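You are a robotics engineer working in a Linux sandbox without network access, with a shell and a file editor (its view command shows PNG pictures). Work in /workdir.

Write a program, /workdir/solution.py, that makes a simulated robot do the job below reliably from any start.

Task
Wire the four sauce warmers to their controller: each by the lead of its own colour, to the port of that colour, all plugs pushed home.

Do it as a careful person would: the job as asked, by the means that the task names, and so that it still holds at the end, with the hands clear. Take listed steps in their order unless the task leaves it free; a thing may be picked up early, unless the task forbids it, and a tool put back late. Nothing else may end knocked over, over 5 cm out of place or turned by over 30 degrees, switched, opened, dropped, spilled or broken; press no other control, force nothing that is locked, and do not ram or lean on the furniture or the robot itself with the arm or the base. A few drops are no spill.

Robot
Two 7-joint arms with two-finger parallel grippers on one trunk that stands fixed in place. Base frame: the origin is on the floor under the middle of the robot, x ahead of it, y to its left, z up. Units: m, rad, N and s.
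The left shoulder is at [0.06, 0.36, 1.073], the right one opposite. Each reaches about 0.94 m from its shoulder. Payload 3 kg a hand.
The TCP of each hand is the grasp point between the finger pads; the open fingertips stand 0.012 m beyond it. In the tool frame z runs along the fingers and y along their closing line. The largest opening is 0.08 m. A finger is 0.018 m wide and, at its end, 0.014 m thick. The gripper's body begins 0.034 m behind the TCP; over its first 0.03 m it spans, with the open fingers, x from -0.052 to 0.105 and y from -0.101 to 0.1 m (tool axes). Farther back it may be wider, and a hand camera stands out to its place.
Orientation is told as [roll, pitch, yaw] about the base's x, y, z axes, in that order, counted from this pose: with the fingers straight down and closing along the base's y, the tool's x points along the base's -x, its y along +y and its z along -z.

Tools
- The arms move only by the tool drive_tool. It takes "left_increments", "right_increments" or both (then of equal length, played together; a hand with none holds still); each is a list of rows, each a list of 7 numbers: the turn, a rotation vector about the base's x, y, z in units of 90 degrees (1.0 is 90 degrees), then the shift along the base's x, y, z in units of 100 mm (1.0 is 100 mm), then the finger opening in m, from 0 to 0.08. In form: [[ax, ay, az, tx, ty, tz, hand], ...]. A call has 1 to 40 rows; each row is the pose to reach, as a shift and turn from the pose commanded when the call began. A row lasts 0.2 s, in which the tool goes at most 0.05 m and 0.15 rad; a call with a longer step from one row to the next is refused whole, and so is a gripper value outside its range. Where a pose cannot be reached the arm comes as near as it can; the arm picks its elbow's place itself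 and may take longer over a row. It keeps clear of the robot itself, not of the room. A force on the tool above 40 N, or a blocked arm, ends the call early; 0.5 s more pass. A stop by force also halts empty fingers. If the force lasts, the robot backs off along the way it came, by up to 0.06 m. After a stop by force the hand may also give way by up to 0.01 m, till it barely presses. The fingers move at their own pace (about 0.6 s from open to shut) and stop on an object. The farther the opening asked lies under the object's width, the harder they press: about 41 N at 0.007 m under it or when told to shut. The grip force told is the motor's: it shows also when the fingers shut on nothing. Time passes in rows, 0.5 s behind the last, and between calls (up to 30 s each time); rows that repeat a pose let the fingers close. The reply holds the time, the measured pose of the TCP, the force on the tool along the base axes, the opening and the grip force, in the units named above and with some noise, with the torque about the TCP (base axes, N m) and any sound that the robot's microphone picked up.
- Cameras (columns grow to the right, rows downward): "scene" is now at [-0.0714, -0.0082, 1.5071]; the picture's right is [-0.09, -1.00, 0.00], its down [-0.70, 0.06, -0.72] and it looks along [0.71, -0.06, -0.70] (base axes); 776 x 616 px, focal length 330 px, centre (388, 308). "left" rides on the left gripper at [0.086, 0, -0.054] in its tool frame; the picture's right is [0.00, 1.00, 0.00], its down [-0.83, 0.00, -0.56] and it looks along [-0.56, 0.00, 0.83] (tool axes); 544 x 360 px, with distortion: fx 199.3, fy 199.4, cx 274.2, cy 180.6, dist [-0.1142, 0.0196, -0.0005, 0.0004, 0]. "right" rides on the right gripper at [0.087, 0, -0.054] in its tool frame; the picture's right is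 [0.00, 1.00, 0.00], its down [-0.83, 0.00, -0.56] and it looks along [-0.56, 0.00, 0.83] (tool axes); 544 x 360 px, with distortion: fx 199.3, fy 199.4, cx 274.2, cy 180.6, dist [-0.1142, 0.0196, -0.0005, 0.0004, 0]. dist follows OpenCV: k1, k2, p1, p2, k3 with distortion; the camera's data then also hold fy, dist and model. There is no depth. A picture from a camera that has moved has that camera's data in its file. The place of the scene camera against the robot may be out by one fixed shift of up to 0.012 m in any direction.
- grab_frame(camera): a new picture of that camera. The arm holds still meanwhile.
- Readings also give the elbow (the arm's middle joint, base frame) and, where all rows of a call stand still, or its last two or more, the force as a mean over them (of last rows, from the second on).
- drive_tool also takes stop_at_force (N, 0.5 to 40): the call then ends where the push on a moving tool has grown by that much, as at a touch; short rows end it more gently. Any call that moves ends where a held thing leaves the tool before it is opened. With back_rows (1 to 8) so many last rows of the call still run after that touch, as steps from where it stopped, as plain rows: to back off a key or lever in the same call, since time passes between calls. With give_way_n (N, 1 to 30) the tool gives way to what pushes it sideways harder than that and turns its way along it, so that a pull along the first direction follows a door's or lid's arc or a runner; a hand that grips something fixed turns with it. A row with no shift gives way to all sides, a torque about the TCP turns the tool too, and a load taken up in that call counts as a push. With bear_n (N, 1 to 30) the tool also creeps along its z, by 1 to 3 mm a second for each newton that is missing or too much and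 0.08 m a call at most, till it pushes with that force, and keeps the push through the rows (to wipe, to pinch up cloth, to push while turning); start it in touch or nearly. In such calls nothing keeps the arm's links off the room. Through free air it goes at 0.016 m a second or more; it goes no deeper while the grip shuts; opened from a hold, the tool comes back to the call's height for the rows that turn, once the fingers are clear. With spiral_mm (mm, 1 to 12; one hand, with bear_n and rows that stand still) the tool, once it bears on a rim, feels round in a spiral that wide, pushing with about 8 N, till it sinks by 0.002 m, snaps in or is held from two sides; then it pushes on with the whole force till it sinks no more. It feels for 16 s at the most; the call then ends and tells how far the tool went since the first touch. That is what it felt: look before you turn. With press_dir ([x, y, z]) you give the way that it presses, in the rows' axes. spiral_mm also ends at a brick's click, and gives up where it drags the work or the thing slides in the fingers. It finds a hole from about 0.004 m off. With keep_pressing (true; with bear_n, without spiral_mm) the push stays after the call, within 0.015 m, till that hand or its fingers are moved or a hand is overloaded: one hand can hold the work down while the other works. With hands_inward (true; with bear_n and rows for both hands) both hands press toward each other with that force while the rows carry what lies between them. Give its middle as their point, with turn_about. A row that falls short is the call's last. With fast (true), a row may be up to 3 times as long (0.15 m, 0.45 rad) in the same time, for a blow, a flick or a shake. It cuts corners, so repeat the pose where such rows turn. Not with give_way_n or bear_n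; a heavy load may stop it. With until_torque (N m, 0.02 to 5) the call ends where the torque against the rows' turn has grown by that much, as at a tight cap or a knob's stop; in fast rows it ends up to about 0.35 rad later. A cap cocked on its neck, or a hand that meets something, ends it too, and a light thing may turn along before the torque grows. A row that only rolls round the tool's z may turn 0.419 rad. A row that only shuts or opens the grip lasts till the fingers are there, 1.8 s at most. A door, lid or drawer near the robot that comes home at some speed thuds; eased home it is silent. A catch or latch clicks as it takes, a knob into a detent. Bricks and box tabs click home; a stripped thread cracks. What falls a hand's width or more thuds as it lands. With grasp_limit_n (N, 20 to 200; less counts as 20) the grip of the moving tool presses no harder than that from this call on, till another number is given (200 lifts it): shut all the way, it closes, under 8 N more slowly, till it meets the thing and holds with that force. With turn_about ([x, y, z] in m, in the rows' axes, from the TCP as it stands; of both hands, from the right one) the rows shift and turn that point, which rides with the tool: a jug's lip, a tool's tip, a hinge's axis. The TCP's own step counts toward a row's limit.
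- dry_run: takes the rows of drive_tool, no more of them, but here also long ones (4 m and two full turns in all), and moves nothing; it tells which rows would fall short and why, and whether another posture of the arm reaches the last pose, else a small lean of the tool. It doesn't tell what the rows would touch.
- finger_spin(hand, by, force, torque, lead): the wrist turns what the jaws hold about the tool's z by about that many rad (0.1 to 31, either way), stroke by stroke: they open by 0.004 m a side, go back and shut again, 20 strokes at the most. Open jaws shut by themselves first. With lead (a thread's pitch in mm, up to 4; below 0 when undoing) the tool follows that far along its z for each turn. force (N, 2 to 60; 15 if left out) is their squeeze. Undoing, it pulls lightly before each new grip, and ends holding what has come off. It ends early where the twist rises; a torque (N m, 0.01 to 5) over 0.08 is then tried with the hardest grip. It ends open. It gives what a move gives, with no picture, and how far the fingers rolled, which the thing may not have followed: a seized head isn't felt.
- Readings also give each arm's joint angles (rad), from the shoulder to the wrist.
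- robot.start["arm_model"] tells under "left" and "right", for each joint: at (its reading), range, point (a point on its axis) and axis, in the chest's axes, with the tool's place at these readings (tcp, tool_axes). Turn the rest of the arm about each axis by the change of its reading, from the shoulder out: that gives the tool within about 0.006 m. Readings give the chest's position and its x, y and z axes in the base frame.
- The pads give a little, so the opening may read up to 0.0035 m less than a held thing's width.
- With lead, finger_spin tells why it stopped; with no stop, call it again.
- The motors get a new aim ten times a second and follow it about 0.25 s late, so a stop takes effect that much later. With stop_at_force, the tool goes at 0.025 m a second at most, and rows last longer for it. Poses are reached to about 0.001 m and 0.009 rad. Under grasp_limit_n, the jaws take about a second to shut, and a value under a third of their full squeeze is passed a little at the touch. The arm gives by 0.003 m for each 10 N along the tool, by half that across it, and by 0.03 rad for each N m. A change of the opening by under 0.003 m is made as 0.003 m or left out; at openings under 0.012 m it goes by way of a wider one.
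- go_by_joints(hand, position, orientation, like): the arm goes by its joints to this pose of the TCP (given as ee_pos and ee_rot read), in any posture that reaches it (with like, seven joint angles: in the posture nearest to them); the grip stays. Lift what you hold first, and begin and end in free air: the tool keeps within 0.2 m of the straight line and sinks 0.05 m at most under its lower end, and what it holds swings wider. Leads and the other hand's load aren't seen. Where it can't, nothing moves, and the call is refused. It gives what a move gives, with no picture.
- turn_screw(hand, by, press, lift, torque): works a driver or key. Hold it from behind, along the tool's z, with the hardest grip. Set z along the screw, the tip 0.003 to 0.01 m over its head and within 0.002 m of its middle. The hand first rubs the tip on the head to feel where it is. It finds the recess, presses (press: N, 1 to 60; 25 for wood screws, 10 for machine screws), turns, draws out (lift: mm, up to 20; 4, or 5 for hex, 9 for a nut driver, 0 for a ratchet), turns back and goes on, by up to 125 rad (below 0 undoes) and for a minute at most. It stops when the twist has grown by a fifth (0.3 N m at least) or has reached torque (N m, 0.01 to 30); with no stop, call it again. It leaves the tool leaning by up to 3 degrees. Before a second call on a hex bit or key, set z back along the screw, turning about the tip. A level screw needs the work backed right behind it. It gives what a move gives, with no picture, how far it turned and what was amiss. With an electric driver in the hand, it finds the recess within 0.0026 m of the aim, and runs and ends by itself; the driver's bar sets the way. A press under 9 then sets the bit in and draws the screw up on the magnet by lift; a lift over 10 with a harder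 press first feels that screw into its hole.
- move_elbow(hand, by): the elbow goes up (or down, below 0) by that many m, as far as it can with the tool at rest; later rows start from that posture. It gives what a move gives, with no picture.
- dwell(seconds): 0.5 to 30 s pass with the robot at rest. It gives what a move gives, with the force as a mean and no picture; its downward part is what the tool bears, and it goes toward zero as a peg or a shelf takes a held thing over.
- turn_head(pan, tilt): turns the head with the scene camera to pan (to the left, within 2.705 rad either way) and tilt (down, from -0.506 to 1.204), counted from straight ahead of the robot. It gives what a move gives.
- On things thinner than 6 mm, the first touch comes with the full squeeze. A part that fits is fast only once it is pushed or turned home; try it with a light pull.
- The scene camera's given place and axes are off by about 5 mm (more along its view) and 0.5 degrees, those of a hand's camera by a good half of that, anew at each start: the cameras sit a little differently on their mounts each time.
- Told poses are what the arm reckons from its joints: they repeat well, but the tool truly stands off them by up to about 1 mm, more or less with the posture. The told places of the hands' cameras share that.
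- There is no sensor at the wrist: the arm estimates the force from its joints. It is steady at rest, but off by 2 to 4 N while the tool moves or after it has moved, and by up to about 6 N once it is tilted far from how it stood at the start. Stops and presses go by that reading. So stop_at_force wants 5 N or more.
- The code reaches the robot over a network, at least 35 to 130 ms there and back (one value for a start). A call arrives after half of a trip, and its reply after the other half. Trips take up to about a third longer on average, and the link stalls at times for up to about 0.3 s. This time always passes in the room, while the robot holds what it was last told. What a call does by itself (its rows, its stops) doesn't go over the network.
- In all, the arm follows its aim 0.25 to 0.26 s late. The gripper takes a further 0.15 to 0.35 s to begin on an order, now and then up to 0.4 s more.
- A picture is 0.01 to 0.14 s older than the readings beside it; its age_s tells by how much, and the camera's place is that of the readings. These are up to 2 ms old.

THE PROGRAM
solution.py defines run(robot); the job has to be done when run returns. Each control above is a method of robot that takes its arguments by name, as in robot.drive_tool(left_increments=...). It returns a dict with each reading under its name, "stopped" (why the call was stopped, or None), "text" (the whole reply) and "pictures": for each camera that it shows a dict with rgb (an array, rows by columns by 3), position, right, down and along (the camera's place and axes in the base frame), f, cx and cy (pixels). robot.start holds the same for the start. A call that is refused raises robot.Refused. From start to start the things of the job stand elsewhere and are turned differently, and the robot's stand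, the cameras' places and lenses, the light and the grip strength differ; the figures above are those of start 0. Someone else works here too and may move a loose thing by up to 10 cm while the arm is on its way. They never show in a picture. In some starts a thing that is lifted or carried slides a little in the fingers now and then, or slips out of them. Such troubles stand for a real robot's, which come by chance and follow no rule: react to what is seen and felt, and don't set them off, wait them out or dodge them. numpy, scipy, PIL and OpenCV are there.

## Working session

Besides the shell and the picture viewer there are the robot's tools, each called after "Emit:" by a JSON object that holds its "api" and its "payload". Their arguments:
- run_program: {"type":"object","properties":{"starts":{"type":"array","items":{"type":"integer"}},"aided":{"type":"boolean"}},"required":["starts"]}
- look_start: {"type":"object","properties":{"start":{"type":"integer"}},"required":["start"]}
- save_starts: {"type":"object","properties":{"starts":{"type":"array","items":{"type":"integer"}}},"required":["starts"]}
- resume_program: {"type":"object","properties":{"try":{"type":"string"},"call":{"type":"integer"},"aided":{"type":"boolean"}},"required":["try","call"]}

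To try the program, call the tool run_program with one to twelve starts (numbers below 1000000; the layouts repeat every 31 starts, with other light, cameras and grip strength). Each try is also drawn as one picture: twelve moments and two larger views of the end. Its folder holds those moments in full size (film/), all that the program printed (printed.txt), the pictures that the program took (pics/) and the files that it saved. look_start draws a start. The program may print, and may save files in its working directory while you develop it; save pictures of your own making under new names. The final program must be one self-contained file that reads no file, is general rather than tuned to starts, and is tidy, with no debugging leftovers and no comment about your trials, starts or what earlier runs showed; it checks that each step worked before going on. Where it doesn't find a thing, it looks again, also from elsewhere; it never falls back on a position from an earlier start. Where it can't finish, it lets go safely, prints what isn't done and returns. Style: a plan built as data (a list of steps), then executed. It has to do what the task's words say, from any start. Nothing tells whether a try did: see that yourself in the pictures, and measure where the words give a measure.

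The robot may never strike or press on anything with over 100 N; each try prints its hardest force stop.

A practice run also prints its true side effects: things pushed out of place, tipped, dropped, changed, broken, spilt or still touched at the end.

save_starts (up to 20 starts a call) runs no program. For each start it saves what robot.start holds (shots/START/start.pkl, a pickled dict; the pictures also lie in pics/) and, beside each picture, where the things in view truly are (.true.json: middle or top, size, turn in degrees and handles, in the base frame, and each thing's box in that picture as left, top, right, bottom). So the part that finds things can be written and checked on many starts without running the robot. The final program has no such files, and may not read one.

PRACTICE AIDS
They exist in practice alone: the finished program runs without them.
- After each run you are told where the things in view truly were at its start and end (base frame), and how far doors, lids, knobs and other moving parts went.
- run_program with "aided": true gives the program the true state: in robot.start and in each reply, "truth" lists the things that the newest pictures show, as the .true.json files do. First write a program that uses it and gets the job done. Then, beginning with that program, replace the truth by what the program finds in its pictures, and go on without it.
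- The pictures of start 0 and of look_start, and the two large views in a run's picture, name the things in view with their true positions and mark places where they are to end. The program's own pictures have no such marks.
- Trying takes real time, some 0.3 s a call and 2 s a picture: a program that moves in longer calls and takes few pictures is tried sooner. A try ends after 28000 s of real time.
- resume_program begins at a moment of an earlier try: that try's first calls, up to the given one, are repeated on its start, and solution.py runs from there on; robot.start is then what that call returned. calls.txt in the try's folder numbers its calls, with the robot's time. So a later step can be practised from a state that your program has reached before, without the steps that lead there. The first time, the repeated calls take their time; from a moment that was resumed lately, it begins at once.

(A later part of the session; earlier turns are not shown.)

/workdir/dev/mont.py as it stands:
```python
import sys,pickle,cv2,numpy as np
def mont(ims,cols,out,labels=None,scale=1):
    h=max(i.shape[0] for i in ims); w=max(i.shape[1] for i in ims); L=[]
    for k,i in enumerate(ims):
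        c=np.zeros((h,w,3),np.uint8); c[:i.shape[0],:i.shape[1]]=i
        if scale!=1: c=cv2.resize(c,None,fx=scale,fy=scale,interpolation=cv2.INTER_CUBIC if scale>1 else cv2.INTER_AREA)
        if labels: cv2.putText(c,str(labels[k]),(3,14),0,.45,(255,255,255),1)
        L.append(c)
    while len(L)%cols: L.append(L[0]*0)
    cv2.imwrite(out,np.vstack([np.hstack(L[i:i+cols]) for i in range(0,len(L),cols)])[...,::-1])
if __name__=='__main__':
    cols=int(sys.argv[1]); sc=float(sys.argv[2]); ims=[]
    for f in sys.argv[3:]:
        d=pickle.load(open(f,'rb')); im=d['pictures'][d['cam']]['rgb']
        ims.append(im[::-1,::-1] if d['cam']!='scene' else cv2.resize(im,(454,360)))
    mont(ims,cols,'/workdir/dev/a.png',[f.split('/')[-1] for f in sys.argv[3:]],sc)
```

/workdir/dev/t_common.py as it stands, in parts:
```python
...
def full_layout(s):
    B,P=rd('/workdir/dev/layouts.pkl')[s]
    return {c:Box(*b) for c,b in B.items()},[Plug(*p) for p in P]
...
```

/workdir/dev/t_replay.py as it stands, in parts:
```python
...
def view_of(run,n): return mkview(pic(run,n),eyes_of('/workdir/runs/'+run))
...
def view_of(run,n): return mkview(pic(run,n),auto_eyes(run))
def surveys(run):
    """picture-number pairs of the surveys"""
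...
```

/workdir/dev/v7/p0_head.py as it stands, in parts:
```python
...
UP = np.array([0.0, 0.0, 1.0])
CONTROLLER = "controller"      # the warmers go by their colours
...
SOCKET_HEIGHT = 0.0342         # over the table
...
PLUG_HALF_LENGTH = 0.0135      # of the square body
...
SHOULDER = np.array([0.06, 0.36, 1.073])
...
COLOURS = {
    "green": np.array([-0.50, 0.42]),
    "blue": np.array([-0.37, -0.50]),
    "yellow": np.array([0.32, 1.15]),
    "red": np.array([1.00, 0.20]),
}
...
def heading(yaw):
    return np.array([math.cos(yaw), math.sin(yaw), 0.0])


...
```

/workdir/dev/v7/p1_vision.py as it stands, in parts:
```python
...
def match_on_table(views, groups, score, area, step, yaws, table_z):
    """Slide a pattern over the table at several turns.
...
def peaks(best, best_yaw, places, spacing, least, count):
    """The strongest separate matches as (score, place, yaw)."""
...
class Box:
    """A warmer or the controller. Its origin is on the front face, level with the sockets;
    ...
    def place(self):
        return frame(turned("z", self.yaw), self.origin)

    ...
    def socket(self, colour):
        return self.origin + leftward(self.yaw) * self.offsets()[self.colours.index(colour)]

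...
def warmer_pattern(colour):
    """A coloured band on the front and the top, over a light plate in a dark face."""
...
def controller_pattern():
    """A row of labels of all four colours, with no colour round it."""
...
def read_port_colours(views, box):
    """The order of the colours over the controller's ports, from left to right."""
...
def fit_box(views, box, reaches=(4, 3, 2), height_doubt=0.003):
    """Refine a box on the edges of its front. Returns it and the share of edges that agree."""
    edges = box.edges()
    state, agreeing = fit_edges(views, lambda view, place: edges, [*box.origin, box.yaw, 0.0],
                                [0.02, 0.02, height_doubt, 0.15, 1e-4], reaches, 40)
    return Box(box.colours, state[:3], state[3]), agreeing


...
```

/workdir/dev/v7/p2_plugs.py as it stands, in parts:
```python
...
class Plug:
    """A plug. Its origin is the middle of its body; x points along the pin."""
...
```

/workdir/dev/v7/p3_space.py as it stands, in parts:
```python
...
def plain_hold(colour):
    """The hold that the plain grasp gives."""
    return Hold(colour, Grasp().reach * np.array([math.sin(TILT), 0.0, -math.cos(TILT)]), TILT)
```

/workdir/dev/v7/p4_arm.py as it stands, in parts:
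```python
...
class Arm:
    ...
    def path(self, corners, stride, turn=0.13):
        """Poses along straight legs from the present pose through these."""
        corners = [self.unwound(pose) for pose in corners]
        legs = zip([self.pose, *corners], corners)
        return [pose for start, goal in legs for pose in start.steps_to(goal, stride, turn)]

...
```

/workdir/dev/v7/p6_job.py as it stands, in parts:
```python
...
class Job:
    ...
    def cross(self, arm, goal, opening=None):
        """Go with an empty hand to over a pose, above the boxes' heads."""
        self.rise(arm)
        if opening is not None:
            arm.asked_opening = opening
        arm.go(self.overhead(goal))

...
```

View /workdir/runs/047_start70/pics/000_scene.png

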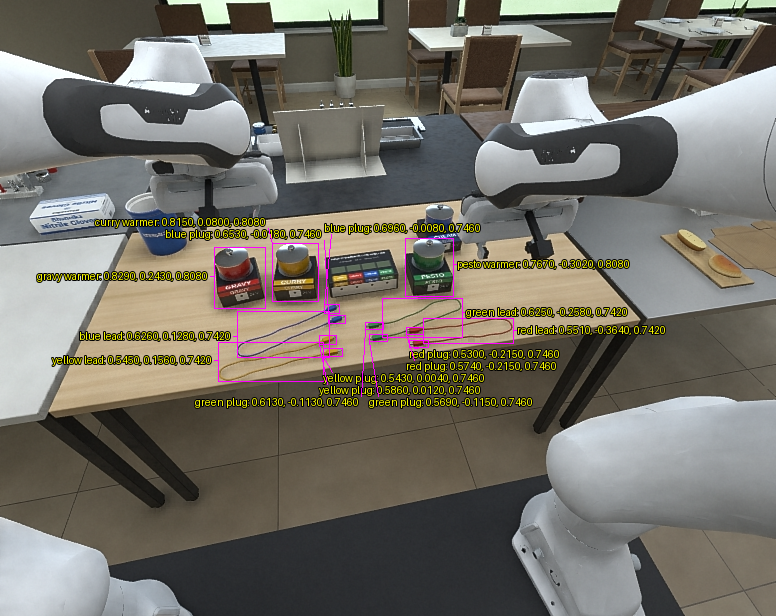

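```bash
cd /workdir/dev; cat notes.sh; python3 - <<'E'
import sys; sys.path.insert(0,'.')
from t_common import *
np.set_printoptions(precision=3)
def spare(side,pose):
    along = pose.place[:3, 2]
    wrist = pose.position - 0.207 * along - SHOULDER * [1, side, 1]
    return 0.712 - math.hypot(wrist @ along, np.linalg.norm(np.cross(wrist, along)) - 0.088)
for s in range(31):
    B,P=full_layout(s)
    out=[]
    for c in ('red','yellow','green','blue'):
        if c not in B: out.append(c+' ?'); continue
        b=B[c]; o=b.socket(c)-heading(b.yaw)*PLUG_HALF_LENGTH
        pose=plain_hold(c).pose(Plug(c,o,b.yaw))
        out.append('%s %.3f,%.3f L%.3f R%.3f'%(c[0],b.origin[0],b.origin[1],spare(1,pose),spare(-1,pose)))
    b=B['controller']; 
    for c in ('red',):
        o=b.socket(c)-heading(b.yaw)*PLUG_HALF_LENGTH
        pose=plain_hold(c).pose(Plug(c,o,b.yaw))
        out.append('P%s %.3f,%.3f L%.3f R%.3f'%(c[0],o[0],o[1],spare(1,pose),spare(-1,pose)))
    print(s,' | '.join(out))
E
```

```text
#!/bin/bash
# notes.sh run [regex-to-drop]
grep -v "^  #" /workdir/runs/$1/log.txt | grep -v "^   " | grep -Ev "^(box|carry|hover|hold|probe|slip|level|straighten|STEP (cal|surv|feel)|table${2:+|$2})" | sed -E 's/ 747\.[0-9]\]/]/g; s/ p-?[0-9]+\.[0-9]//g; s/\.[0-9] / /g; s/\.[0-9]\]/]/g; s/  +/ /g; s/\[ /[/g' | cut -c1-190
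0 r 0.786,0.288 L0.130 R-0.122 | y 0.795,0.140 L0.092 R-0.037 | g 0.854,-0.237 L-0.143 R0.058 | b 0.898,-0.369 L-0.249 R0.020 | Pr 0.762,-0.035 L0.032 R0.074
1 r 0.717,0.323 L0.201 R-0.101 | y 0.745,0.190 L0.153 R-0.030 | g 0.835,-0.174 L-0.082 R0.059 | b 0.843,-0.335 L-0.183 R0.070 | Pr 0.752,0.020 L0.070 R0.055
2 r 0.699,0.326 L0.219 R-0.095 | y 0.752,0.184 L0.145 R-0.032 | g 0.766,-0.195 L-0.049 R0.134 | b 0.800,-0.334 L-0.161 R0.120 | Pr 0.757,0.028 L0.072 R0.044
3 r 0.787,0.285 L0.130 R-0.126 | y 0.795,0.138 L0.090 R-0.034 | g 0.782,-0.242 L-0.097 R0.129 | b 0.792,-0.384 L-0.203 R0.128 | Pr 0.762,-0.029 L0.036 R0.070
4 r 0.790,0.332 L0.129 R-0.150 | y 0.768,0.197 L0.132 R-0.050 | g 0.778,-0.186 L-0.052 R0.121 | b 0.833,-0.330 L-0.179 R0.086 | Pr 0.745,0.023 L0.078 R0.059
5 r 0.795,0.435 L0.122 R-0.240 | y 0.772,0.276 L0.142 R-0.103 | g 0.764,-0.084 L0.019 R0.102 | b 0.807,-0.248 L-0.103 R0.100 | Pr 0.771,0.114 L0.091 R-0.011
6 r 0.860,0.373 L0.062 R-0.234 | y 0.774,0.244 L0.137 R-0.090 | g 0.769,-0.153 L-0.027 R0.121 | b 0.822,-0.293 L-0.153 R0.096 | Pr 0.754,0.067 L0.089 R0.028
7 r 0.708,0.384 L0.210 R-0.142 | y 0.762,0.231 L0.146 R-0.069 | g 0.726,-0.137 L0.019 R0.154 | b 0.751,-0.268 L-0.083 R0.161 | Pr 0.698,0.075 L0.145 R0.065
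8 r 0.765,0.233 L0.141 R-0.067 | y 0.750,0.088 L0.117 R0.025 | g 0.703,-0.300 L-0.076 R0.213 | b 0.882,-0.393 L-0.270 R0.040 | Pr 0.728,-0.086 L0.036 R0.122
9 r 0.766,0.382 L0.152 R-0.168 | y 0.774,0.238 L0.135 R-0.081 | g 0.742,-0.141 L0.004 R0.141 | b 0.810,-0.293 L-0.138 R0.106 | Pr 0.761,0.071 L0.088 R0.017
10 r 0.801,0.241 L0.111 R-0.108 | y 0.812,0.082 L0.057 R-0.018 | g 0.791,-0.288 L-0.134 R0.126 | b 0.765,-0.442 L-0.215 R0.151 | Pr 0.758,-0.079 L0.018 R0.092
11 r 0.772,0.441 L0.144 R-0.220 | y 0.781,0.277 L0.134 R-0.111 | g 0.795,-0.090 L-0.009 R0.075 | b 0.787,-0.220 L-0.078 R0.119 | Pr 0.789,0.123 L0.080 R-0.036
12 r 0.745,0.385 L0.175 R-0.170 | y 0.761,0.239 L0.148 R-0.075 | g 0.748,-0.133 L0.003 R0.134 | b 0.800,-0.283 L-0.133 R0.117 | Pr 0.730,0.063 L0.110 R0.050
13 r 0.806,0.374 L0.111 R-0.186 | y 0.801,0.223 L0.103 R-0.086 | g 0.727,-0.151 L0.006 R0.159 | b 0.759,-0.279 L-0.084 R0.142 | Pr 0.720,0.069 L0.124 R0.051
14 r 0.734,0.288 L0.178 R-0.080 | y 0.734,0.141 L0.146 R0.013 | g 0.748,-0.235 L-0.063 R0.160 | b 0.851,-0.384 L-0.231 R0.070 | Pr 0.770,-0.029 L0.032 R0.061
15 r 0.767,0.331 L0.153 R-0.145 | y 0.781,0.189 L0.118 R-0.054 | g 0.740,-0.193 L-0.025 R0.157 | b 0.834,-0.336 L-0.187 R0.087 | Pr 0.736,0.017 L0.083 R0.069
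16 r 0.807,0.370 L0.106 R-0.182 | y 0.776,0.219 L0.128 R-0.068 | g 0.735,-0.132 L0.018 R0.142 | b 0.745,-0.276 L-0.081 R0.166 | Pr 0.708,0.069 L0.133 R0.062
17 r 0.748,0.273 L0.164 R-0.081 | y 0.727,0.126 L0.147 R0.028 | g 0.757,-0.239 L-0.069 R0.151 | b 0.790,-0.386 L-0.185 R0.127 | Pr 0.757,-0.026 L0.049 R0.068
18 r 0.822,0.329 L0.099 R-0.182 | y 0.797,0.181 L0.102 R-0.064 | g 0.748,-0.183 L-0.027 R0.148 | b 0.754,-0.325 L-0.121 R0.163 | Pr 0.730,0.016 L0.087 R0.075
19 r 0.767,0.274 L0.147 R-0.099 | y 0.774,0.144 L0.114 R-0.027 | g 0.801,-0.244 L-0.105 R0.110 | b 0.788,-0.391 L-0.205 R0.132 | Pr 0.767,-0.025 L0.038 R0.060
20 r 0.773,0.377 L0.143 R-0.165 | y 0.802,0.223 L0.105 R-0.091 | g 0.800,-0.130 L-0.030 R0.081 | b 0.744,-0.285 L-0.088 R0.170 | Pr 0.750,0.070 L0.096 R0.028
21 r 0.760,0.338 L0.160 R-0.146 | y 0.770,0.182 L0.127 R-0.042 | g 0.740,-0.186 L-0.027 R0.157 | b 0.773,-0.326 L-0.143 R0.147 | Pr 0.768,0.027 L0.063 R0.034
22 r 0.718,0.322 L0.200 R-0.101 | y 0.747,0.167 L0.142 R-0.012 | g 0.741,-0.187 L-0.022 R0.154 | b 0.820,-0.333 L-0.181 R0.101 | Pr 0.726,0.018 L0.094 R0.075
23 r 0.731,0.321 L0.181 R-0.097 | y 0.705,0.180 L0.186 R0.008 | g 0.747,-0.185 L-0.033 R0.151 | b 0.735,-0.335 L-0.132 R0.184 | Pr 0.706,0.025 L0.115 R0.089
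24 r 0.775,0.376 L0.145 R-0.178 | y 0.795,0.240 L0.116 R-0.100 | g 0.785,-0.134 L-0.031 R0.101 | b 0.875,-0.265 L-0.172 R0.040 | Pr 0.757,0.074 L0.089 R0.023
25 red ? | y 0.764,0.234 L0.145 R-0.075 | g 0.742,-0.133 L0.011 R0.137 | b 0.751,-0.279 L-0.086 R0.161 | Pr 0.737,0.074 L0.111 R0.034
26 r 0.822,0.328 L0.095 R-0.168 | y 0.724,0.198 L0.176 R-0.026 | g 0.697,-0.185 L0.011 R0.195 | b 0.855,-0.309 L-0.187 R0.065 | Pr 0.698,0.025 L0.120 R0.096
27 red ? | y 0.705,0.195 L0.193 R-0.008 | g 0.721,-0.180 L-0.007 R0.173 | b 0.764,-0.321 L-0.137 R0.156 | Pr 0.700,0.016 L0.113 R0.100
28 r 0.781,0.288 L0.133 R-0.113 | y 0.835,0.132 L0.047 R-0.058 | g 0.760,-0.233 L-0.065 R0.146 | b 0.806,-0.389 L-0.200 R0.113 | Pr 0.763,-0.029 L0.037 R0.069
29 r 0.774,0.281 L0.139 R-0.105 | y 0.727,0.132 L0.152 R0.021 | g 0.749,-0.231 L-0.061 R0.159 | b 0.756,-0.363 L-0.142 R0.158 | Pr 0.731,-0.023 L0.070 R0.092
30 red ? | y 0.792,0.238 L0.119 R-0.099 | g 0.744,-0.131 L0.009 R0.136 | b 0.792,-0.279 L-0.120 R0.123 | Pr 0.760,0.078 L0.091 R0.013
```

```bash
cd /workdir/dev; ./notes.sh 046_start70 | awk '/STEP wire blue/,/STEP wire yellow/' | head -40; grep -n "^box" ../runs/046_start70/log.txt | grep blue | head; cat t_replay.py
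```

```text
STEP wire blue @185 p38
fetch the blue port blue[696 -8 747. ] y291 blue[653 -18 747. ] y289 | way blue[653 -18 747. ] y289 @193 p41
take blue[653 -18 747. ] y289 0.1800 left G(a0 u0.00 t0.30 r0.12 c1 e0) @195 p41
put blue[601. -93 747. ] y-86 0.0000 0.0000 @202 p42
fetch the blue port blue[696 -8 747. ] y290 blue[600 -93 747. ] y276 | way @216 p45
take blue[696 -8 747. ] y290 0.5543 right G(a0 u0.00 t0.15 r0.23 c1 e0) @217 p45
seat the blue port 0.0006 True @248 p49
fetch the blue warmer blue[602 -149 747. ] y305 | way @256 p52
take blue[602 -149 747. ] y305 0.0000 right G(a0 u0.00 t0.30 r0.00 c1 e0) @257 p52
put blue[588. -154 747. ] y-57 0.0220 0.0053 @264 p53
fetch the blue warmer blue[588 -155 747. ] y303 | way @278 p56
take blue[588 -155 747. ] y303 0.0000 right G(a0 u0.00 t0.30 r0.00 c1 e0) @279 p56
put blue[588. -154 747. ] y-57 0.0220 0.0000 @286 p57
fetch the blue warmer blue[587 -156 747. ] y303 | way @300 p60
take blue[587 -156 747. ] y303 0.0000 right G(a0 u0.00 t0.30 r0.00 c1 e0) @301 p60
put blue[588. -154 747. ] y-57 0.0220 0.0000 @308 p61
fetch the blue warmer blue[587 -158. 747. ] y303 | way @322 p64
take blue[587 -158. 747. ] y303 0.0000 right G(a0 u0.00 t0.30 r0.00 c1 e0) @323 p64
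put blue[588. -169 747. ] y-57 0.0220 0.0066 @330 p65
fetch the blue warmer blue[588 -169 747. ] y303 | way @344 p68
take blue[588 -169 747. ] y303 0.0000 right G(a0 u0.00 t0.30 r0.00 c1 e0) @345 p68
put blue[588. -169 747. ] y-57 0.0220 0.0105 @352 p69
fetch the blue warmer blue[587 -172 747. ] y302 | way @366 p72
take blue[587 -172 747. ] y302 0.0000 right G(a0 u0.00 t0.30 r0.00 c1 e0) @367 p72
put blue[588. -169 747. ] y-86 0.0220 0.0111 @374 p73
fetch the blue warmer blue[587 -174 747. ] y286 | way @388 p76
take blue[587 -174 747. ] y286 0.0000 right G(a0 u0.00 t0.30 r0.00 c1 e0) @389 p76
put blue[588. -169 747. ] y-86 0.0220 0.0304 @396 p77
fetch the blue warmer blue[589 -173 747. ] y285 | way @410 p80
take blue[589 -173 747. ] y285 0.0000 right G(a0 u0.00 t0.30 r0.00 c1 e0) @411 p80
put blue[588. -169 747. ] y-86 0.0220 0.0270 @418 p81
fetch the blue warmer blue[589 -175 747. ] y284 | way @432 p84
take blue[589 -175 747. ] y284 0.0000 right G(a0 u0.00 t0.30 r0.00 c1 e0) @433 p84
put blue[588. -169 747. ] y-86 0.0220 0.0262 @440 p85
fetch the blue warmer blue[587 -172 747. ] y284 | way @454 p88
take blue[587 -172 747. ] y284 0.0000 right G(a0 u0.00 t0.30 r0.00 c1 e0) @455 p88
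put blue[588. -169 747. ] y-86 0.0220 0.0252 @462 p89
fetch the blue warmer blue[589 -173 747. ] y284 | way @476 p92
take blue[589 -173 747. ] y284 0.0000 right G(a0 u0.00 t0.30 r0.00 c1 e0) @477 p92
put blue[588. -169 747. ] y-86 0.0220 0.0279 @484 p93
204:box blue [ 881.  -394.3  773.8] y4.5 -> [ 957.5 -445.9  774.7] y-28.8 @152 p33
840:box blue [ 957.5 -445.9  774.7] y-28.8 -> [ 880.7 -393.3  774.1] y3.7 @602 p115
987:box blue [ 880.7 -393.3  774.1] y3.7 -> [ 957.3 -445.8  774.8] y-31.7 @711 p140
# rebuild a Bench from a run's pictures
from t_common import *
for _f in ('p4_arm','p5_bench'): exec(compile(open(f'/workdir/dev/{_f}.py').read(),_f,'exec'))
def note(*a): pass
def G(a): return f"G(a{a.along*1000:.0f} u{a.turn:.2f} t{a.tilt:.2f} r{a.roll:.2f} c{a.clearance*1000:.0f} s{a.entry*1000:.0f})"
def PL(p): return f"{p.colour}{np.round(p.origin[:2]*1000)} y{math.degrees(p.yaw):.0f}"
def pic(run,n): return rd(glob.glob(f'/workdir/runs/{run}/p{n:03d}_*')[0])
def view_of(run,n): return mkview(pic(run,n),eyes_of('/workdir/runs/'+run))
def bench_of(run,ns,filled=()):
    b=Bench(); V=[view_of(run,n) for n in ns]; s=int(run.split('start')[1])%31
    b.boxes=full_layout(s)[0]
    for n in (CONTROLLER,*COLOURS): b.update_box(n,V,(.6,1.05,-.65,.65))
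    b.filled={Socket(*f) for f in filled}; b.edge=find_table_edge(V,.74); b.update_plugs(V)
    return b
def auto_eyes(run):
    import os
    f=f'/workdir/runs/{run}/eyes2.pkl'
    if not os.path.exists(f):
        D=[rd(g) for g in sorted(glob.glob(f'/workdir/runs/{run}/p0[01]*.pkl'))[:20]]; E={}
        for h in HANDS:
            ds=[d for d in D if d['cam']==h]; e=Eye(ds[0],h)
            k=0
            while abs(ds[k][h+'_ee_rot'][1])>.1:
                m=calibrate_mount([mkview(d,{h:e}) for d in ds[k:k+2]]); k+=2
                if m is not None: e.mount=m
            e.cast=measure_cast(mkview(ds[k],{h:e}),.74); E[h]=(e.told_mount,e.mount,e.cast)
        pickle.dump(E,open(f,'wb'))
    out={}
    for h,(a,b,c) in rd(f).items():
        e=Eye.__new__(Eye); e.told_mount,e.mount,e.cast=a,b,c; out[h]=e
    return out
def view_of(run,n): return mkview(pic(run,n),auto_eyes(run))
def surveys(run):
    """picture-number pairs of the surveys"""
    out=[]; prev=None
    for f in sorted(glob.glob(f'/workdir/runs/{run}/p[0-9]*.pkl')):
        d=rd(f); h=d['cam']; n=int(f.split('/p')[-1][:3])
        ok=h!='scene' and abs(d[h+'_ee_pos'][2]-.98)<.015 and abs(d[h+'_ee_rot'][1])<.1 and abs(d[h+'_ee_pos'][1])<.25
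        if ok and prev==n-1: out.append((n-1,n)); prev=None
        else: prev=n if ok else None
    return out
```

```bash
cd /workdir/dev; cat p1_vision.py | sed -n 1,428p
```

```text
# ---------------------------------------------------------------- cameras

def picture_frame(picture):
    axes = np.column_stack([picture[key] for key in ("right", "down", "along")])
    return frame(Rotation.from_matrix(axes).as_matrix(), picture["position"])


class Eye:
    """What is known of one hand camera: its place on the tool and its colour cast."""

    def __init__(self, readings, hand):
        camera = picture_frame(readings["pictures"][hand])
        self.told_mount = np.linalg.inv(told_tool(readings, hand)) @ camera
        self.mount = self.told_mount
        self.cast = np.zeros(2)


def sample(image, pixels):
    """Bilinear samples of an image; zero outside it."""
    flat = np.ascontiguousarray(pixels, np.float32).reshape(-1, pixels.shape[-2], 2)
    return cv2.remap(image, flat, None, cv2.INTER_LINEAR).reshape(pixels.shape[:-1])


class View:
    """One picture of a hand camera, with maps of what each pixel shows."""

    def __init__(self, picture, eye, opening):
        self.picture, self.eye, self.opening = picture, eye, opening
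        self.tool = picture_frame(picture) @ np.linalg.inv(eye.told_mount)
        self.camera = self.tool @ eye.mount
        rgb = cv2.GaussianBlur(picture["rgb"].astype(np.float32), (0, 0), 0.6)
        logs = np.log(rgb + 5.0)
        self.chroma = logs[..., :2] - logs[..., 1:]
        self.maps = {"light": np.log(rgb.mean(2) + 10.0)}
        for colour in COLOURS:
            self.maps[colour] = self.likeness(colour, WOOD * (0.4 if colour == "blue" else 1.0), 0.25, 0.75)
            self.maps[colour + " lead"] = self.likeness(colour, WOOD, 0.15, 0.45)
        self.maps["any"] = np.max([self.maps[colour] for colour in COLOURS], axis=0)
        self.clear = self.past_the_hand()

    def likeness(self, colour, plain, least, full):
        """How much each pixel is of this colour rather than of the plain one, 0 to 1."""
        way = COLOURS[colour] - plain
        off = self.chroma - (self.eye.cast + plain).astype(np.float32)
        along = off @ way / (way @ way)
        across = np.abs(off @ [way[1], -way[0]]) / (way @ way)
        pure = ramp(across / np.maximum(along, 0.3), 0.9, 0.55)
        return (ramp(along, least, full) * pure).astype(np.float32)

    def past_the_hand(self):
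        """1 where the view isn't blocked by the camera's own hand."""
        clear = np.ones(self.chroma.shape[:2], np.float32)
        half = self.opening / 2
        for side in (1, -1):
            pad = grid([-0.0095, 0.0095], side * (half + np.array([0.0, 0.0135])), [-0.008, 0.0095])
            root = grid([-0.011, 0.011], side * (half + np.array([0.008, 0.028])), [-0.026, -0.04])
            neck = grid([-0.010, 0.010], side * (half + np.array([0.005, 0.0145])), [-0.007])
            for part in (pad, np.vstack([neck, root])):
                self.blank(clear, carry(self.tool, part))
        rim = self.project(carry(self.tool, grid([0.016], np.linspace(-0.11, 0.11, 23), [-0.030])))
        width, height = clear.shape[::-1]
        body = np.vstack([[0, rim[0, 1]], rim, [width, rim[-1, 1]], [width, height], [0, height]])
        cv2.fillPoly(clear, [np.round(body).astype(np.int32)], 0.0)
        return clear

    def blank(self, mask, corners):
        """Zero a mask where a convex solid covers the picture."""
        corners = corners[(corners - self.camera[:3, 3]) @ self.camera[:3, 2] > 0.02]
        if len(corners) > 2:
            halfway = (corners[:, None] + corners).reshape(-1, 3) / 2
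            pixels = np.clip(self.project(halfway), -2000, 2000).astype(np.float32)
            cv2.fillConvexPoly(mask, np.round(cv2.convexHull(pixels)).astype(np.int32), 0.0)

    def without(self, solids):
        """The same view with these convex solids masked out."""
        view = copy.copy(self)
        view.clear = self.clear.copy()
        for corners in solids:
            self.blank(view.clear, corners)
        return view

    def seen_from(self, tool):
        """The same view, as if the tool had stood in this frame."""
        view = copy.copy(self)
        view.tool, view.camera = tool, tool @ self.eye.mount
        return view

    def project(self, points, camera=None):
        camera = self.camera if camera is None else camera
        local = (np.asarray(points) - camera[:3, 3]) @ camera[:3, :3]
        depth = np.maximum(local[..., 2], 1e-3)
        x, y = np.clip(local[..., 0] / depth, -4, 4), np.clip(local[..., 1] / depth, -4, 4)
        k1, k2, p1, p2, k3 = self.picture.get("dist", np.zeros(5))
        r2 = x * x + y * y
        radial = 1 + r2 * (k1 + r2 * (k2 + r2 * k3))
        u = x * radial + 2 * p1 * x * y + p2 * (r2 + 2 * x * x)
        v = y * radial + 2 * p2 * x * y + p1 * (r2 + 2 * y * y)
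        fx, fy = self.picture["f"], self.picture.get("fy", self.picture["f"])
        return np.stack([fx * u + self.picture["cx"], fy * v + self.picture["cy"]], -1)

    def look_up(self, name, points):
        """A map's values at points in space, and whether the points are in view."""
        pixels = self.project(points)
        return sample(self.maps[name], pixels), sample(self.clear, pixels) > 0.99


def measure_cast(view, table_z):
    """The camera's colour cast, from the table top right ahead of it."""
    x, y = view.camera[:2, 3]
    patch = grid(x + np.linspace(0.06, 0.17, 23), y + np.linspace(-0.2, 0.2, 41), [table_z])
    pixels = view.project(patch)
    chroma = [np.median(sample(np.ascontiguousarray(view.chroma[..., k]), pixels)) for k in (0, 1)]
    return np.clip(np.array(chroma) - WOOD, -0.12, 0.12)


# ---------------------------------------------------------------- fitting edges

@dataclass
class Edges:
    """Points on the edges of a model; each map rises in the direction `rise`."""
    points: list = field(default_factory=list)
    along: list = field(default_factory=list)
    rise: list = field(default_factory=list)
    maps: list = field(default_factory=list)

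    def add(self, point, along, rise, name):
        self.points.append(point)
        self.along.append(along)
        self.rise.append(rise)
        self.maps.append(name)

    def line(self, start, end, rise, name, count):
        start, end = np.array(start), np.array(end)
        for point in np.linspace(start, end, count):
            self.add(point, (end - start) / np.linalg.norm(end - start), rise, name)


def trace_edges(view, edges, place, reach, camera=None, masked=True):
    """Where the picture shows each edge point: pixel, normal, and whether it was found."""
    points = np.array(edges.points)
    pixels = view.project(carry(place, points), camera)
    along = view.project(carry(place, points + 1e-4 * np.array(edges.along)), camera) - pixels
    rise = view.project(carry(place, points + 1e-4 * np.array(edges.rise)), camera) - pixels
    normal = along[:, ::-1] * [1, -1] / (np.linalg.norm(along, axis=1, keepdims=True) + 1e-9)
    normal *= np.sign((normal * rise).sum(1, keepdims=True))
    steps = np.arange(-reach - 1, reach + 1.01, 0.5)
    track = pixels[:, None] + steps[:, None] * normal[:, None]
    profile = np.zeros(track.shape[:2])
    for name in set(edges.maps):
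        mine = np.array(edges.maps) == name
        profile[mine] = sample(view.maps[name], track[mine])
    slope = profile[:, 4:] - profile[:, :-4]
    steps = steps[2:-2]
    best = np.argmax(slope * (1 - 0.3 * (steps / reach) ** 2), axis=1)
    peak = slope[np.arange(len(best)), best]
    near = np.abs(steps - steps[best][:, None]) <= 2
    weight = np.clip(slope - 0.5 * peak[:, None], 0, None) * near + 1e-9 * near
    shift = (weight * steps).sum(1) / weight.sum(1)
    found = peak > 0.15
    if masked:
        beside = pixels[:, None] + np.array([-2, 0, 2])[:, None] * normal[:, None]
        visible = sample(view.clear, beside).min(1) > 0.99
    else:
        visible = np.ones(len(points), bool)
    return pixels + shift[:, None] * normal, normal, found & visible, visible


def place_of(state):
    """The frame of a thing from its position, yaw and upward pitch."""
    return frame(turned("ZY", [state[3], -state[4]]), state[:3])


def fit_edges(views, model, start, doubt, reaches, expected, masked=True):
    """Move a thing till the edges of its model lie on those in the views.

    The state is position, yaw and pitch; doubt tells how far each may stray. Two more
    numbers take up how far light and colour bleed over an edge. Returns the state and
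    the share of the visible edge points (at least of those expected) that agree.
    """
    start, doubt = np.array([*start, 0.0, 0.0]), np.array([*doubt, 0.3, 0.4])

    def misfit(state, traced):
        errors, place = [(state - start) / doubt], place_of(state)
        for view, points, is_light, (pixels, normal, found, _) in traced:
            off = ((view.project(carry(place, points)) - pixels) * normal).sum(1)
            errors.append((off + np.where(is_light, state[5], state[6]))[found] / 0.6)
        return np.concatenate(errors)

    def soften(squares, scale):
        ratio = np.where(np.arange(len(squares)) < len(start), 0.0, squares / scale)
        cost = np.where(ratio > 0, scale * np.log1p(ratio), squares)
        return np.array([cost, 1 / (1 + ratio), 0 * squares])

    state = start
    for reach in reaches:
        place, traced = place_of(state), []
        for view in views:
            edges = model(view, place)
            traced.append((view, np.array(edges.points), np.array(edges.maps) == "light",
                           trace_edges(view, edges, place, reach, masked=masked)))
        state = least_squares(misfit, state, args=(traced,), max_nfev=25,
                              loss=lambda squares: soften(squares, max(1, reach / 2) ** 2),
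                              x_scale=[0.001, 0.001, 0.001, 0.02, 0.02, 0.3, 0.3]).x
    visible = sum(trace[3].sum() for *_, trace in traced)
    agreeing = np.sum(np.abs(misfit(state, traced)[len(start):]) < 1.7)
    return state[:5], agreeing / max(visible, expected)


def pad_edges(opening):
    """The tip and the outer edge of the black finger pads, in the tool frame."""
    edges = Edges()
    x, tip, outer = 0.0088, 0.0087, 0.0091
    for side in (1, -1):
        y = side * (opening / 2 + np.array([0.0025, outer - 0.0015, outer]))
        edges.line((x, y[0], tip), (x, y[1], tip), (0, 0, 1), "light", 6)
        edges.line((x, y[2], -0.004), (x, y[2], tip - 0.002), (0, side, 0), "light", 8)
    return edges


def find_pad_shift(view, edges, part):
    """The shift in pixels that best lays one pad's edges on the picture."""
    points = np.array(edges.points)[part]
    inner, outer = (view.project(carry(view.tool, points + step * np.array(edges.rise)[part]))
                    for step in (-0.0009, 0.0009))
    shifts = grid(np.arange(-26, 27), np.arange(-26, 27))
    light = view.maps["light"]
    dark = sample(light, inner + shifts[:, None])
    step = np.minimum(sample(light, outer + shifts[:, None]) - dark, 0.6)
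    score = np.minimum(step[:, :6].mean(1), step[:, 6:].mean(1)) + 0.5 * step.mean(1)
    return shifts[np.argmax(score - 0.3 * dark.mean(1))]


def calibrate_mount(views):
    """The camera's true place on the tool, from its own pads; None if they don't fit."""
    told = views[0].eye.told_mount

    def mount(change):
        return frame(Rotation.from_rotvec(change[3:]).as_matrix() @ told[:3, :3], told[:3, 3] + change[:3])

    def misfit(change, targets):
        errors = [change / ([0.008] * 3 + [0.008] * 3)]
        for view, edges, (pixels, normal, found, _) in zip(views, models, targets):
            seen = view.project(edges.points, mount(change))
            errors.append(((seen - pixels) * normal).sum(1)[found] / 0.5)
        return np.concatenate(errors)

    models = [pad_edges(view.opening) for view in views]
    targets = []
    for view, edges in zip(views, models):
        _, normal, _, everywhere = trace_edges(view, edges, view.tool, 3, masked=False)
        pixels = view.project(carry(view.tool, edges.points))
        for part in (slice(0, 14), slice(14, 28)):
            pixels[part] += find_pad_shift(view, edges, part)
        targets.append((pixels, normal, everywhere, everywhere))
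    change = np.zeros(6)
    for reach in (4, 3, 3):
        change = least_squares(misfit, change, args=(targets,), loss="soft_l1", x_scale=0.001).x
        targets = [trace_edges(view, edges, view.tool, reach, view.tool @ mount(change), False)
                   for view, edges in zip(views, models)]
    change = least_squares(misfit, change, args=(targets,), loss="cauchy", x_scale=0.001).x
    agreeing = np.sum(np.abs(misfit(change, targets)[6:]) < 1.6) / (28 * len(views))
    return mount(change) if agreeing > 0.75 and np.abs(change[:3]).max() < 0.012 else None


# ---------------------------------------------------------------- searching the table

def match_on_table(views, groups, score, area, step, yaws, table_z):
    """Slide a pattern over the table at several turns.

    groups is a list of (map name, points); score turns the groups' mean values into
    one number. Returns the best score and its yaw for each place, and the places.
    """
    margin = int(max(np.linalg.norm(points[:, :2], axis=1).max() for _, points in groups) / step) + 2
    xs = np.arange(area[0] - margin * step, area[1] + margin * step, step)
    ys = np.arange(area[2] - margin * step, area[3] + margin * step, step)
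    plane = np.stack(np.meshgrid(xs, ys, [table_z], indexing="ij"), -1)[:, :, 0]
    rows, columns = len(xs) - 2 * margin, len(ys) - 2 * margin
    layers = {}
    for name, points in groups:
        for z in set(points[:, 2]):
            if (name, z) not in layers:
                layers[name, z] = [view.look_up(name, plane + z * UP) for view in views]
    for key, seen in layers.items():
        layers[key] = [np.dstack([value * visible, visible]).astype(np.float32) for value, visible in seen]
    best, best_yaw = np.full((rows, columns), -1.0), np.zeros((rows, columns))
    for yaw, index in itertools.product(yaws, range(len(views))):
        means, shown = [], 1.0
        for name, points in groups:
            cells = np.round(points @ turned("z", yaw).T / step).astype(int) + margin
            total = np.zeros((rows, columns, 2), np.float32)
            for (i, j, _), z in zip(cells, points[:, 2]):
                total += layers[name, z][index][i:i + rows, j:j + columns]
            means.append(total[..., 0] / np.maximum(total[..., 1], 1))
            shown = np.minimum(shown, total[..., 1] / len(points))
        value = score(*means) * ramp(shown, 0.15, 0.6)
        better = value > best
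        best[better], best_yaw[better] = value[better], yaw
    return best, best_yaw, plane[margin:-margin, margin:-margin]


def peaks(best, best_yaw, places, spacing, least, count):
    """The strongest separate matches as (score, place, yaw)."""
    best, found = best.copy(), []
    while len(found) < count and best.max() > least:
        cell = np.unravel_index(np.argmax(best), best.shape)
        found.append((best[cell], places[cell].copy(), best_yaw[cell]))
        best[np.linalg.norm(places - places[cell], axis=2) < spacing] = -1
    return found


def around(point, radius):
    return point[0] - radius, point[0] + radius, point[1] - radius, point[1] + radius


# ---------------------------------------------------------------- boxes

@dataclass
class Box:
    """A warmer or the controller. Its origin is on the front face, level with the sockets;
    x points into the box, y to the left."""
    colours: tuple              # of its sockets, from left to right
    origin: np.ndarray
    yaw: float

    @property
    def is_warmer(self):
        return len(self.colours) == 1

    @property
    def place(self):
        return frame(turned("z", self.yaw), self.origin)

    def offsets(self):
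        count = len(self.colours)
        return PORT_PITCH * ((count - 1) / 2 - np.arange(count))

    def socket(self, colour):
        return self.origin + leftward(self.yaw) * self.offsets()[self.colours.index(colour)]

    def edges(self):
        edges = Edges()
        if self.is_warmer:
            plate, top, bottom, label, counts = 0.0165, 0.0095, -0.0159, 0.0558, (8, 18)
        else:
            plate, top, bottom, label, counts = 0.095, 0.0115, -0.0255, 0.0205, (30, 6)
        inner = plate - 0.003
        edges.line((0, -inner, bottom), (0, inner, bottom), (0, 0, 1), "light", counts[0])
        if self.is_warmer:
            edges.line((0, -inner, top), (0, inner, top), (0, 0, -1), "light", counts[0])
        for side in (1, -1):
            edges.line((0, side * plate, bottom + 0.003), (0, side * plate, top - 0.003),
                       (0, -side, 0), "light", 8)
        for colour, y in zip(self.colours, self.offsets()):
            for z, rise in ((0.0114 if self.is_warmer else 0.0122, 1), (0.0253, -1)):
                edges.line((0, y - label + 0.003, z), (0, y + label - 0.003, z), (0, 0, rise), colour, counts[1])
            for side in (1, -1):
                edges.line((0, y + side * label, 0.015), (0, y + side * label, 0.023), (0, -side, 0), colour, 4)
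            for angle in np.arange(12) * math.pi / 6:
                out = np.array([0, math.cos(angle), math.sin(angle)])
                edges.add([0, y, 0] + 0.003 * out, np.cross([1, 0, 0], out), out, "light")
        return edges


def face_points(ys, zs):
    return grid([0.0], ys, SOCKET_HEIGHT + np.array(zs))


def warmer_pattern(colour):
    """A coloured band on the front and the top, over a light plate in a dark face."""
    band = face_points([-0.05, -0.042, -0.034, 0.034, 0.042, 0.05], [0.019])
    top = grid([0.012], [-0.05, -0.042, 0.042, 0.05], [BASE_HEIGHT])
    groups = [(colour, np.vstack([band, top])),
              (colour, face_points([-0.045, -0.03, 0.03, 0.045], [0.004, -0.012])),
              ("light", face_points([-0.011, -0.007, 0.007, 0.011], [0.004, -0.003, -0.011])),
              ("light", np.vstack([face_points([-0.024, 0.024, 0.04], [0.004, -0.003, -0.011]),
                                   face_points([-0.01, 0.0, 0.01], [-0.023])]))]

    def score(on_label, off_label, on_plate, off_plate):
        label, plate = on_label - off_label, (on_plate - off_plate) / 0.9
        return np.minimum(label, plate) + 0.2 * (label + np.minimum(plate, 1.2))

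    return groups, score


def controller_pattern():
    """A row of labels of all four colours, with no colour round it."""
    ports = PORT_PITCH * (np.arange(4) - 1.5)
    ys = np.concatenate([ports - 0.016, ports + 0.016])
    row = np.vstack([face_points(ys, [0.017]), grid([0.008, 0.02], ys, [BASE_HEIGHT])])
    beside = np.vstack([face_points(ys, [0.006]), grid([0.032], ys, [BASE_HEIGHT]),
                        grid([0.008, 0.02], [-0.096, 0.096], [BASE_HEIGHT])])

    def score(off_row, *on_row):
        return np.sum(on_row, axis=0) * ramp(np.min(on_row, axis=0), 0.0, 0.06) - off_row

    return [("any", beside)] + [(colour, row) for colour in COLOURS], score


def read_port_colours(views, box):
    """The order of the colours over the controller's ports, from left to right."""
    strength = {}
    for port, colour in itertools.product(range(4), COLOURS):
        label = grid([0.0], PORT_PITCH * (1.5 - port) + np.linspace(-0.016, 0.016, 9), [0.015, 0.019, 0.023])
        seen = [view.look_up(colour, carry(box.place, label)) for view in views]
        strength[port, colour] = sum((value * visible).sum() for value, visible in seen)
    return max(itertools.permutations(COLOURS),
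               key=lambda order: sum(strength[pair] for pair in enumerate(order)))


def fit_box(views, box, reaches=(4, 3, 2), height_doubt=0.003):
    """Refine a box on the edges of its front. Returns it and the share of edges that agree."""
    edges = box.edges()
    state, agreeing = fit_edges(views, lambda view, place: edges, [*box.origin, box.yaw, 0.0],
                                [0.02, 0.02, height_doubt, 0.15, 1e-4], reaches, 40)
    return Box(box.colours, state[:3], state[3]), agreeing


def find_boxes(views, name, area, table_z):
    """What looks like the controller or the warmer of a colour in an area, the surest first."""
    groups, score = controller_pattern() if name == CONTROLLER else warmer_pattern(name)
    matches = match_on_table(views, groups, score, area, 0.003, np.radians(np.arange(-49, 50, 7)), table_z)
    fits = []
    for _, place, yaw in peaks(*matches, 0.008, 0.25, 4):
        box = Box((name,), place + SOCKET_HEIGHT * UP, yaw)
        if name == CONTROLLER:
            box.colours = read_port_colours(views, box)
        fits.append(fit_box(views, box, (5, 3, 2), 0.001))
    return [box for box, agreeing in sorted(fits, key=lambda fit: -fit[1]) if agreeing > 0.4]
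```

```bash
cd /workdir/dev; cat t_pics.py; python3 t_pics.py 046_start70:32,33,115,140; ls -la a.png b.png
```

```text
from t_common import *
O=[];L=[]
for a in sys.argv[1:]:
    run,ns=a.split(':')
    for n in ns.split(','):
        d=rd(glob.glob(f'/workdir/runs/{run}/p{int(n):03d}_*')[0]); O.append(d['pictures'][d['cam']]['rgb']); L.append(run[4:]+' '+n)
mont(O,3,'/workdir/dev/a.png',L)
-rw-r--r-- 1 agent agent 992766 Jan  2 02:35 a.png
-rw-r--r-- 1 agent agent 338935 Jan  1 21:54 b.png
```

View /workdir/dev/a.png

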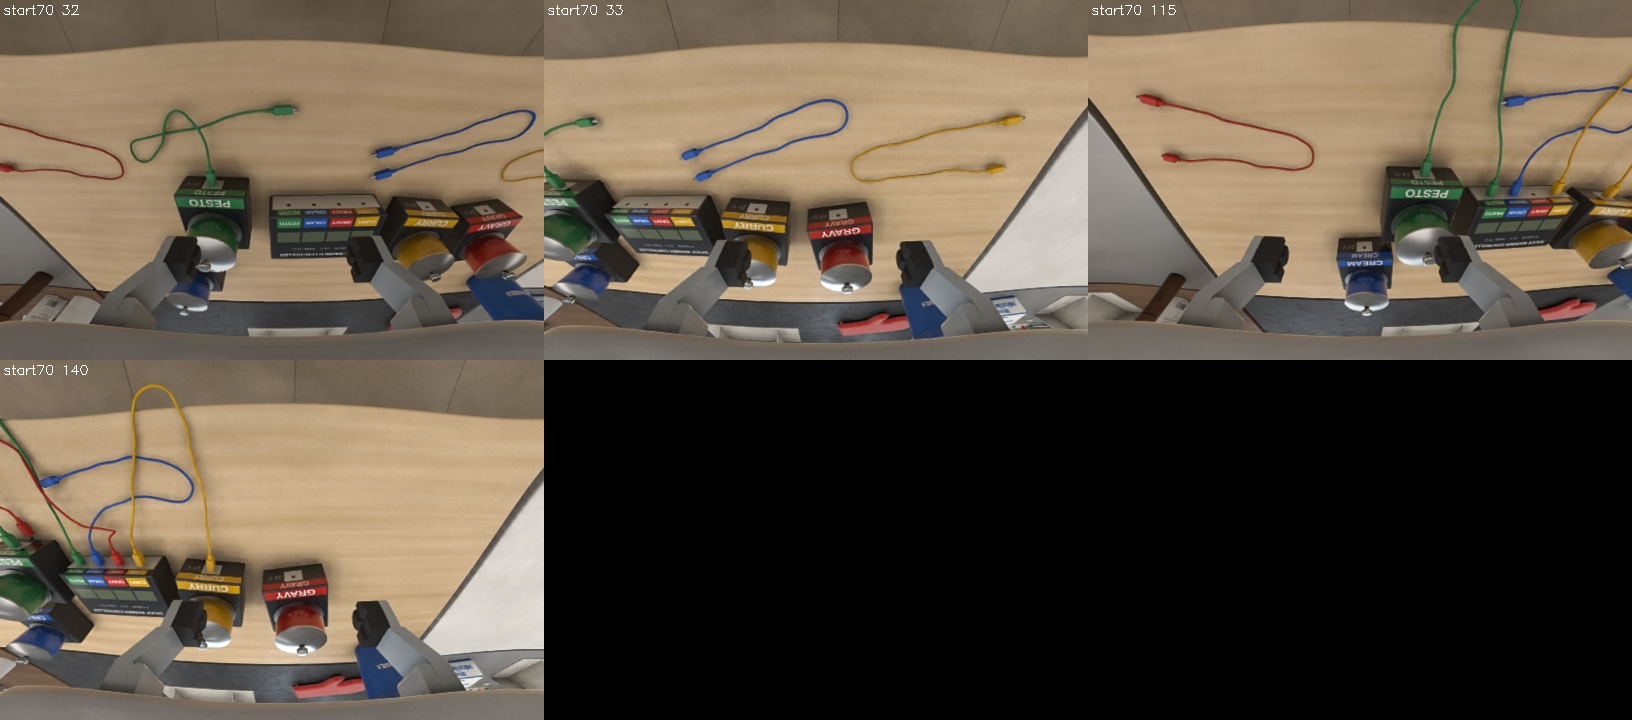

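```bash
cd /workdir/dev; cat > t_tmp.py <<'E'
from t_replay import *
np.set_printoptions(precision=3)
def finds(V,name):
    groups, score = controller_pattern() if name == CONTROLLER else warmer_pattern(name)
    matches = match_on_table(V, groups, score, (0.6, 1.05, -0.65, 0.65), 0.003, np.radians(np.arange(-49, 50, 7)), .74)
    fits = []
    for sc, place, yaw in peaks(*matches, 0.008, 0.25, 4):
        box = Box((name,), place + SOCKET_HEIGHT * UP, yaw)
        if name == CONTROLLER: box.colours = read_port_colours(V, box)
        fits.append((*fit_box(V, box, (5, 3, 2), 0.001),sc))
    return sorted(fits,key=lambda f:-f[1])
for run in sys.argv[1:]:
    s=int(run.split('start')[1])%31; B=full_layout(s)[0]; S=surveys(run)
    for ns in (S[0],S[-1]):
        V=[view_of(run,n) for n in ns]; out=[]
        for name in (CONTROLLER,*COLOURS):
            F=finds(V,name)
            if name not in B: continue
            T=[f for f in F if np.linalg.norm(f[0].origin-B[name].origin)<.012]; W=[f for f in F if np.linalg.norm(f[0].origin-B[name].origin)>=.012]
            out.append(name[0]+(' %.2f/%.2f'%T[0][1:] if T else ' -')+(' (W %.2f/%.2f)'%W[0][1:] if W else ''))
        print(run,ns,' | '.join(out),flush=True)
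E
(python3 t_tmp.py 046_start70 046_start64 046_start65 046_start67 046_start68 046_start72 > /tmp/o1 &  python3 t_tmp.py 046_start73 046_start74 046_start75 046_start76 046_start77 046_start78 > /tmp/o2; wait); cat /tmp/o1 /tmp/o2
```

```text
046_start70 (10, 11) c 0.82/0.57 (W 0.32/0.63) | g 0.75/0.99 (W 0.28/1.00) | b - (W 0.39/0.67) | y 0.75/1.41 (W 0.30/0.90) | r 0.88/1.41
046_start70 (264, 265) c 0.59/0.87 (W 0.42/0.69) | g 0.60/1.11 (W 0.32/0.95) | b - (W 0.40/0.67) | y 0.62/1.22 (W 0.23/0.94) | r 0.86/1.41 (W 0.30/0.80)
046_start64 (10, 11) c 0.88/0.77 (W 0.61/0.58) | g 0.85/1.43 | b 0.77/0.97 (W 0.44/0.90) | y 0.78/1.42 (W 0.24/0.87) | r 0.79/1.35 (W 0.35/0.83)
046_start64 (78, 79) c 0.64/0.77 (W 0.46/0.69) | g 0.70/1.20 (W 0.31/0.77) | b 0.63/1.24 (W 0.44/0.91) | y 0.62/1.14 (W 0.20/0.89) | r 0.69/1.34 (W 0.34/0.85)
046_start65 (10, 11) c 0.81/0.68 (W 0.41/0.56) | g 0.70/1.40 (W 0.38/0.82) | b 0.63/0.87 (W 0.31/0.97) | y 0.70/1.36 (W 0.22/1.01) | r 0.73/1.40 (W 0.32/0.88)
046_start65 (146, 147) c 0.57/0.66 (W 0.34/0.63) | g 0.59/1.13 (W 0.38/0.82) | b 0.59/1.12 (W 0.34/0.94) | y 0.59/1.24 (W 0.22/1.02) | r 0.76/0.97 (W 0.22/0.83)
046_start67 (10, 11) c 0.83/0.51 (W 0.44/0.42) | g 0.80/1.39 (W 0.26/0.90) | b 0.76/1.29 | y 0.77/1.38 (W 0.62/0.89) | r 0.83/1.33 (W 0.26/0.60)
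046_start67 (98, 99) c 0.59/0.60 (W 0.45/0.50) | g 0.69/1.18 (W 0.33/0.94) | b 0.66/1.13 (W 0.20/0.72) | y 0.67/0.90 (W 0.54/0.91) | r 0.84/1.28
046_start68 (10, 11) c 0.80/0.51 (W 0.42/0.35) | g 0.90/1.40 (W 0.19/0.86) | b 0.79/1.40 (W 0.49/0.84) | y 0.48/0.84 (W 0.22/0.85) | r 0.50/0.60 (W 0.31/0.61)
046_start68 (78, 79) c 0.63/0.67 (W 0.41/0.64) | g 0.72/1.03 (W 0.21/0.85) | b 0.58/0.86 (W 0.38/0.83) | y 0.56/1.19 (W 0.29/0.83) | r 0.54/0.78 (W 0.23/0.69)
046_start72 (10, 11) c 0.92/0.78 (W 0.41/0.49) | g 0.87/1.42 (W 0.42/0.88) | b 0.83/1.41 (W 0.45/0.75) | y 0.86/1.00 (W 0.46/0.91) | r 0.77/0.75 (W 0.26/0.66)
046_start72 (102, 103) c 0.63/0.80 (W 0.30/0.71) | g 0.64/1.20 (W 0.28/0.90) | b - (W 0.69/1.22) | y 0.64/1.22 | r 0.72/1.41
046_start73 (10, 11) c 0.81/0.61 (W 0.42/0.45) | g 0.82/1.16 | b 0.77/1.41 | y 0.72/1.21 (W 0.24/0.85) | r 0.84/1.41
046_start73 (196, 197) c 0.69/0.71 (W 0.41/0.64) | g 0.70/1.21 (W 0.33/0.89) | b 0.65/1.10 (W 0.40/0.80) | y 0.64/0.94 | r 0.83/1.40
046_start74 (10, 11) c 0.81/0.67 (W 0.34/0.50) | g 0.82/1.36 (W 0.35/0.87) | b 0.84/1.42 (W 0.48/0.88) | y 0.68/1.12 (W 0.33/0.90) | r 0.73/0.77 (W 0.35/0.81)
046_start74 (81, 82) c 0.56/0.55 (W 0.29/0.59) | g 0.68/1.03 (W 0.30/0.79) | b 0.57/1.20 (W 0.34/0.88) | y 0.57/1.15 (W 0.23/0.85) | r 0.66/0.87 (W 0.30/0.72)
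046_start75 (10, 11) c 0.84/0.59 (W 0.30/0.66) | g 0.81/1.41 (W 0.26/0.88) | b 0.76/1.42 | y 0.77/1.40 | r 0.92/1.43
046_start75 (90, 91) c 0.61/0.83 (W 0.43/0.66) | g 0.64/0.87 (W 0.25/0.89) | b 0.67/0.83 | y 0.64/1.19 | r 0.91/1.42
046_start76 (10, 11) c 0.86/0.36 (W 0.40/0.47) | g 0.75/1.35 (W 0.23/0.84) | b - (W 0.25/0.77) | y 0.76/1.40 (W 0.29/0.80) | r 0.80/1.41 (W 0.32/0.79)
046_start76 (89, 90) c 0.58/0.74 (W 0.33/0.62) | g 0.58/0.99 (W 0.23/0.79) | b - (W 0.34/0.73) | y 0.61/1.21 (W 0.23/0.80) | r 0.81/0.85 (W 0.20/0.83)
046_start77 (10, 11) c 0.89/0.63 (W 0.58/0.51) | g 0.90/1.40 (W 0.39/0.77) | b 0.83/1.10 (W 0.48/0.82) | y 0.73/0.81 | r 0.72/0.70 (W 0.64/0.82)
046_start77 (108, 109) c 0.59/0.64 (W 0.22/0.49) | g 0.70/1.06 (W 0.28/0.75) | b 0.49/0.89 (W 0.28/0.86) | y 0.59/0.92 | r 0.76/0.86
046_start78 (10, 11) c 0.78/0.26 (W 0.32/0.27) | g 0.90/1.41 (W 0.30/0.83) | b 0.84/1.40 (W 0.45/0.93) | y 0.86/1.07 (W 0.30/0.83) | r 0.88/1.09
046_start78 (85, 86) c 0.61/0.83 (W 0.27/0.63) | g 0.71/1.14 (W 0.38/0.83) | b 0.64/1.10 (W 0.29/0.87) | y 0.62/1.16 (W 0.21/0.94) | r 0.92/0.94
```

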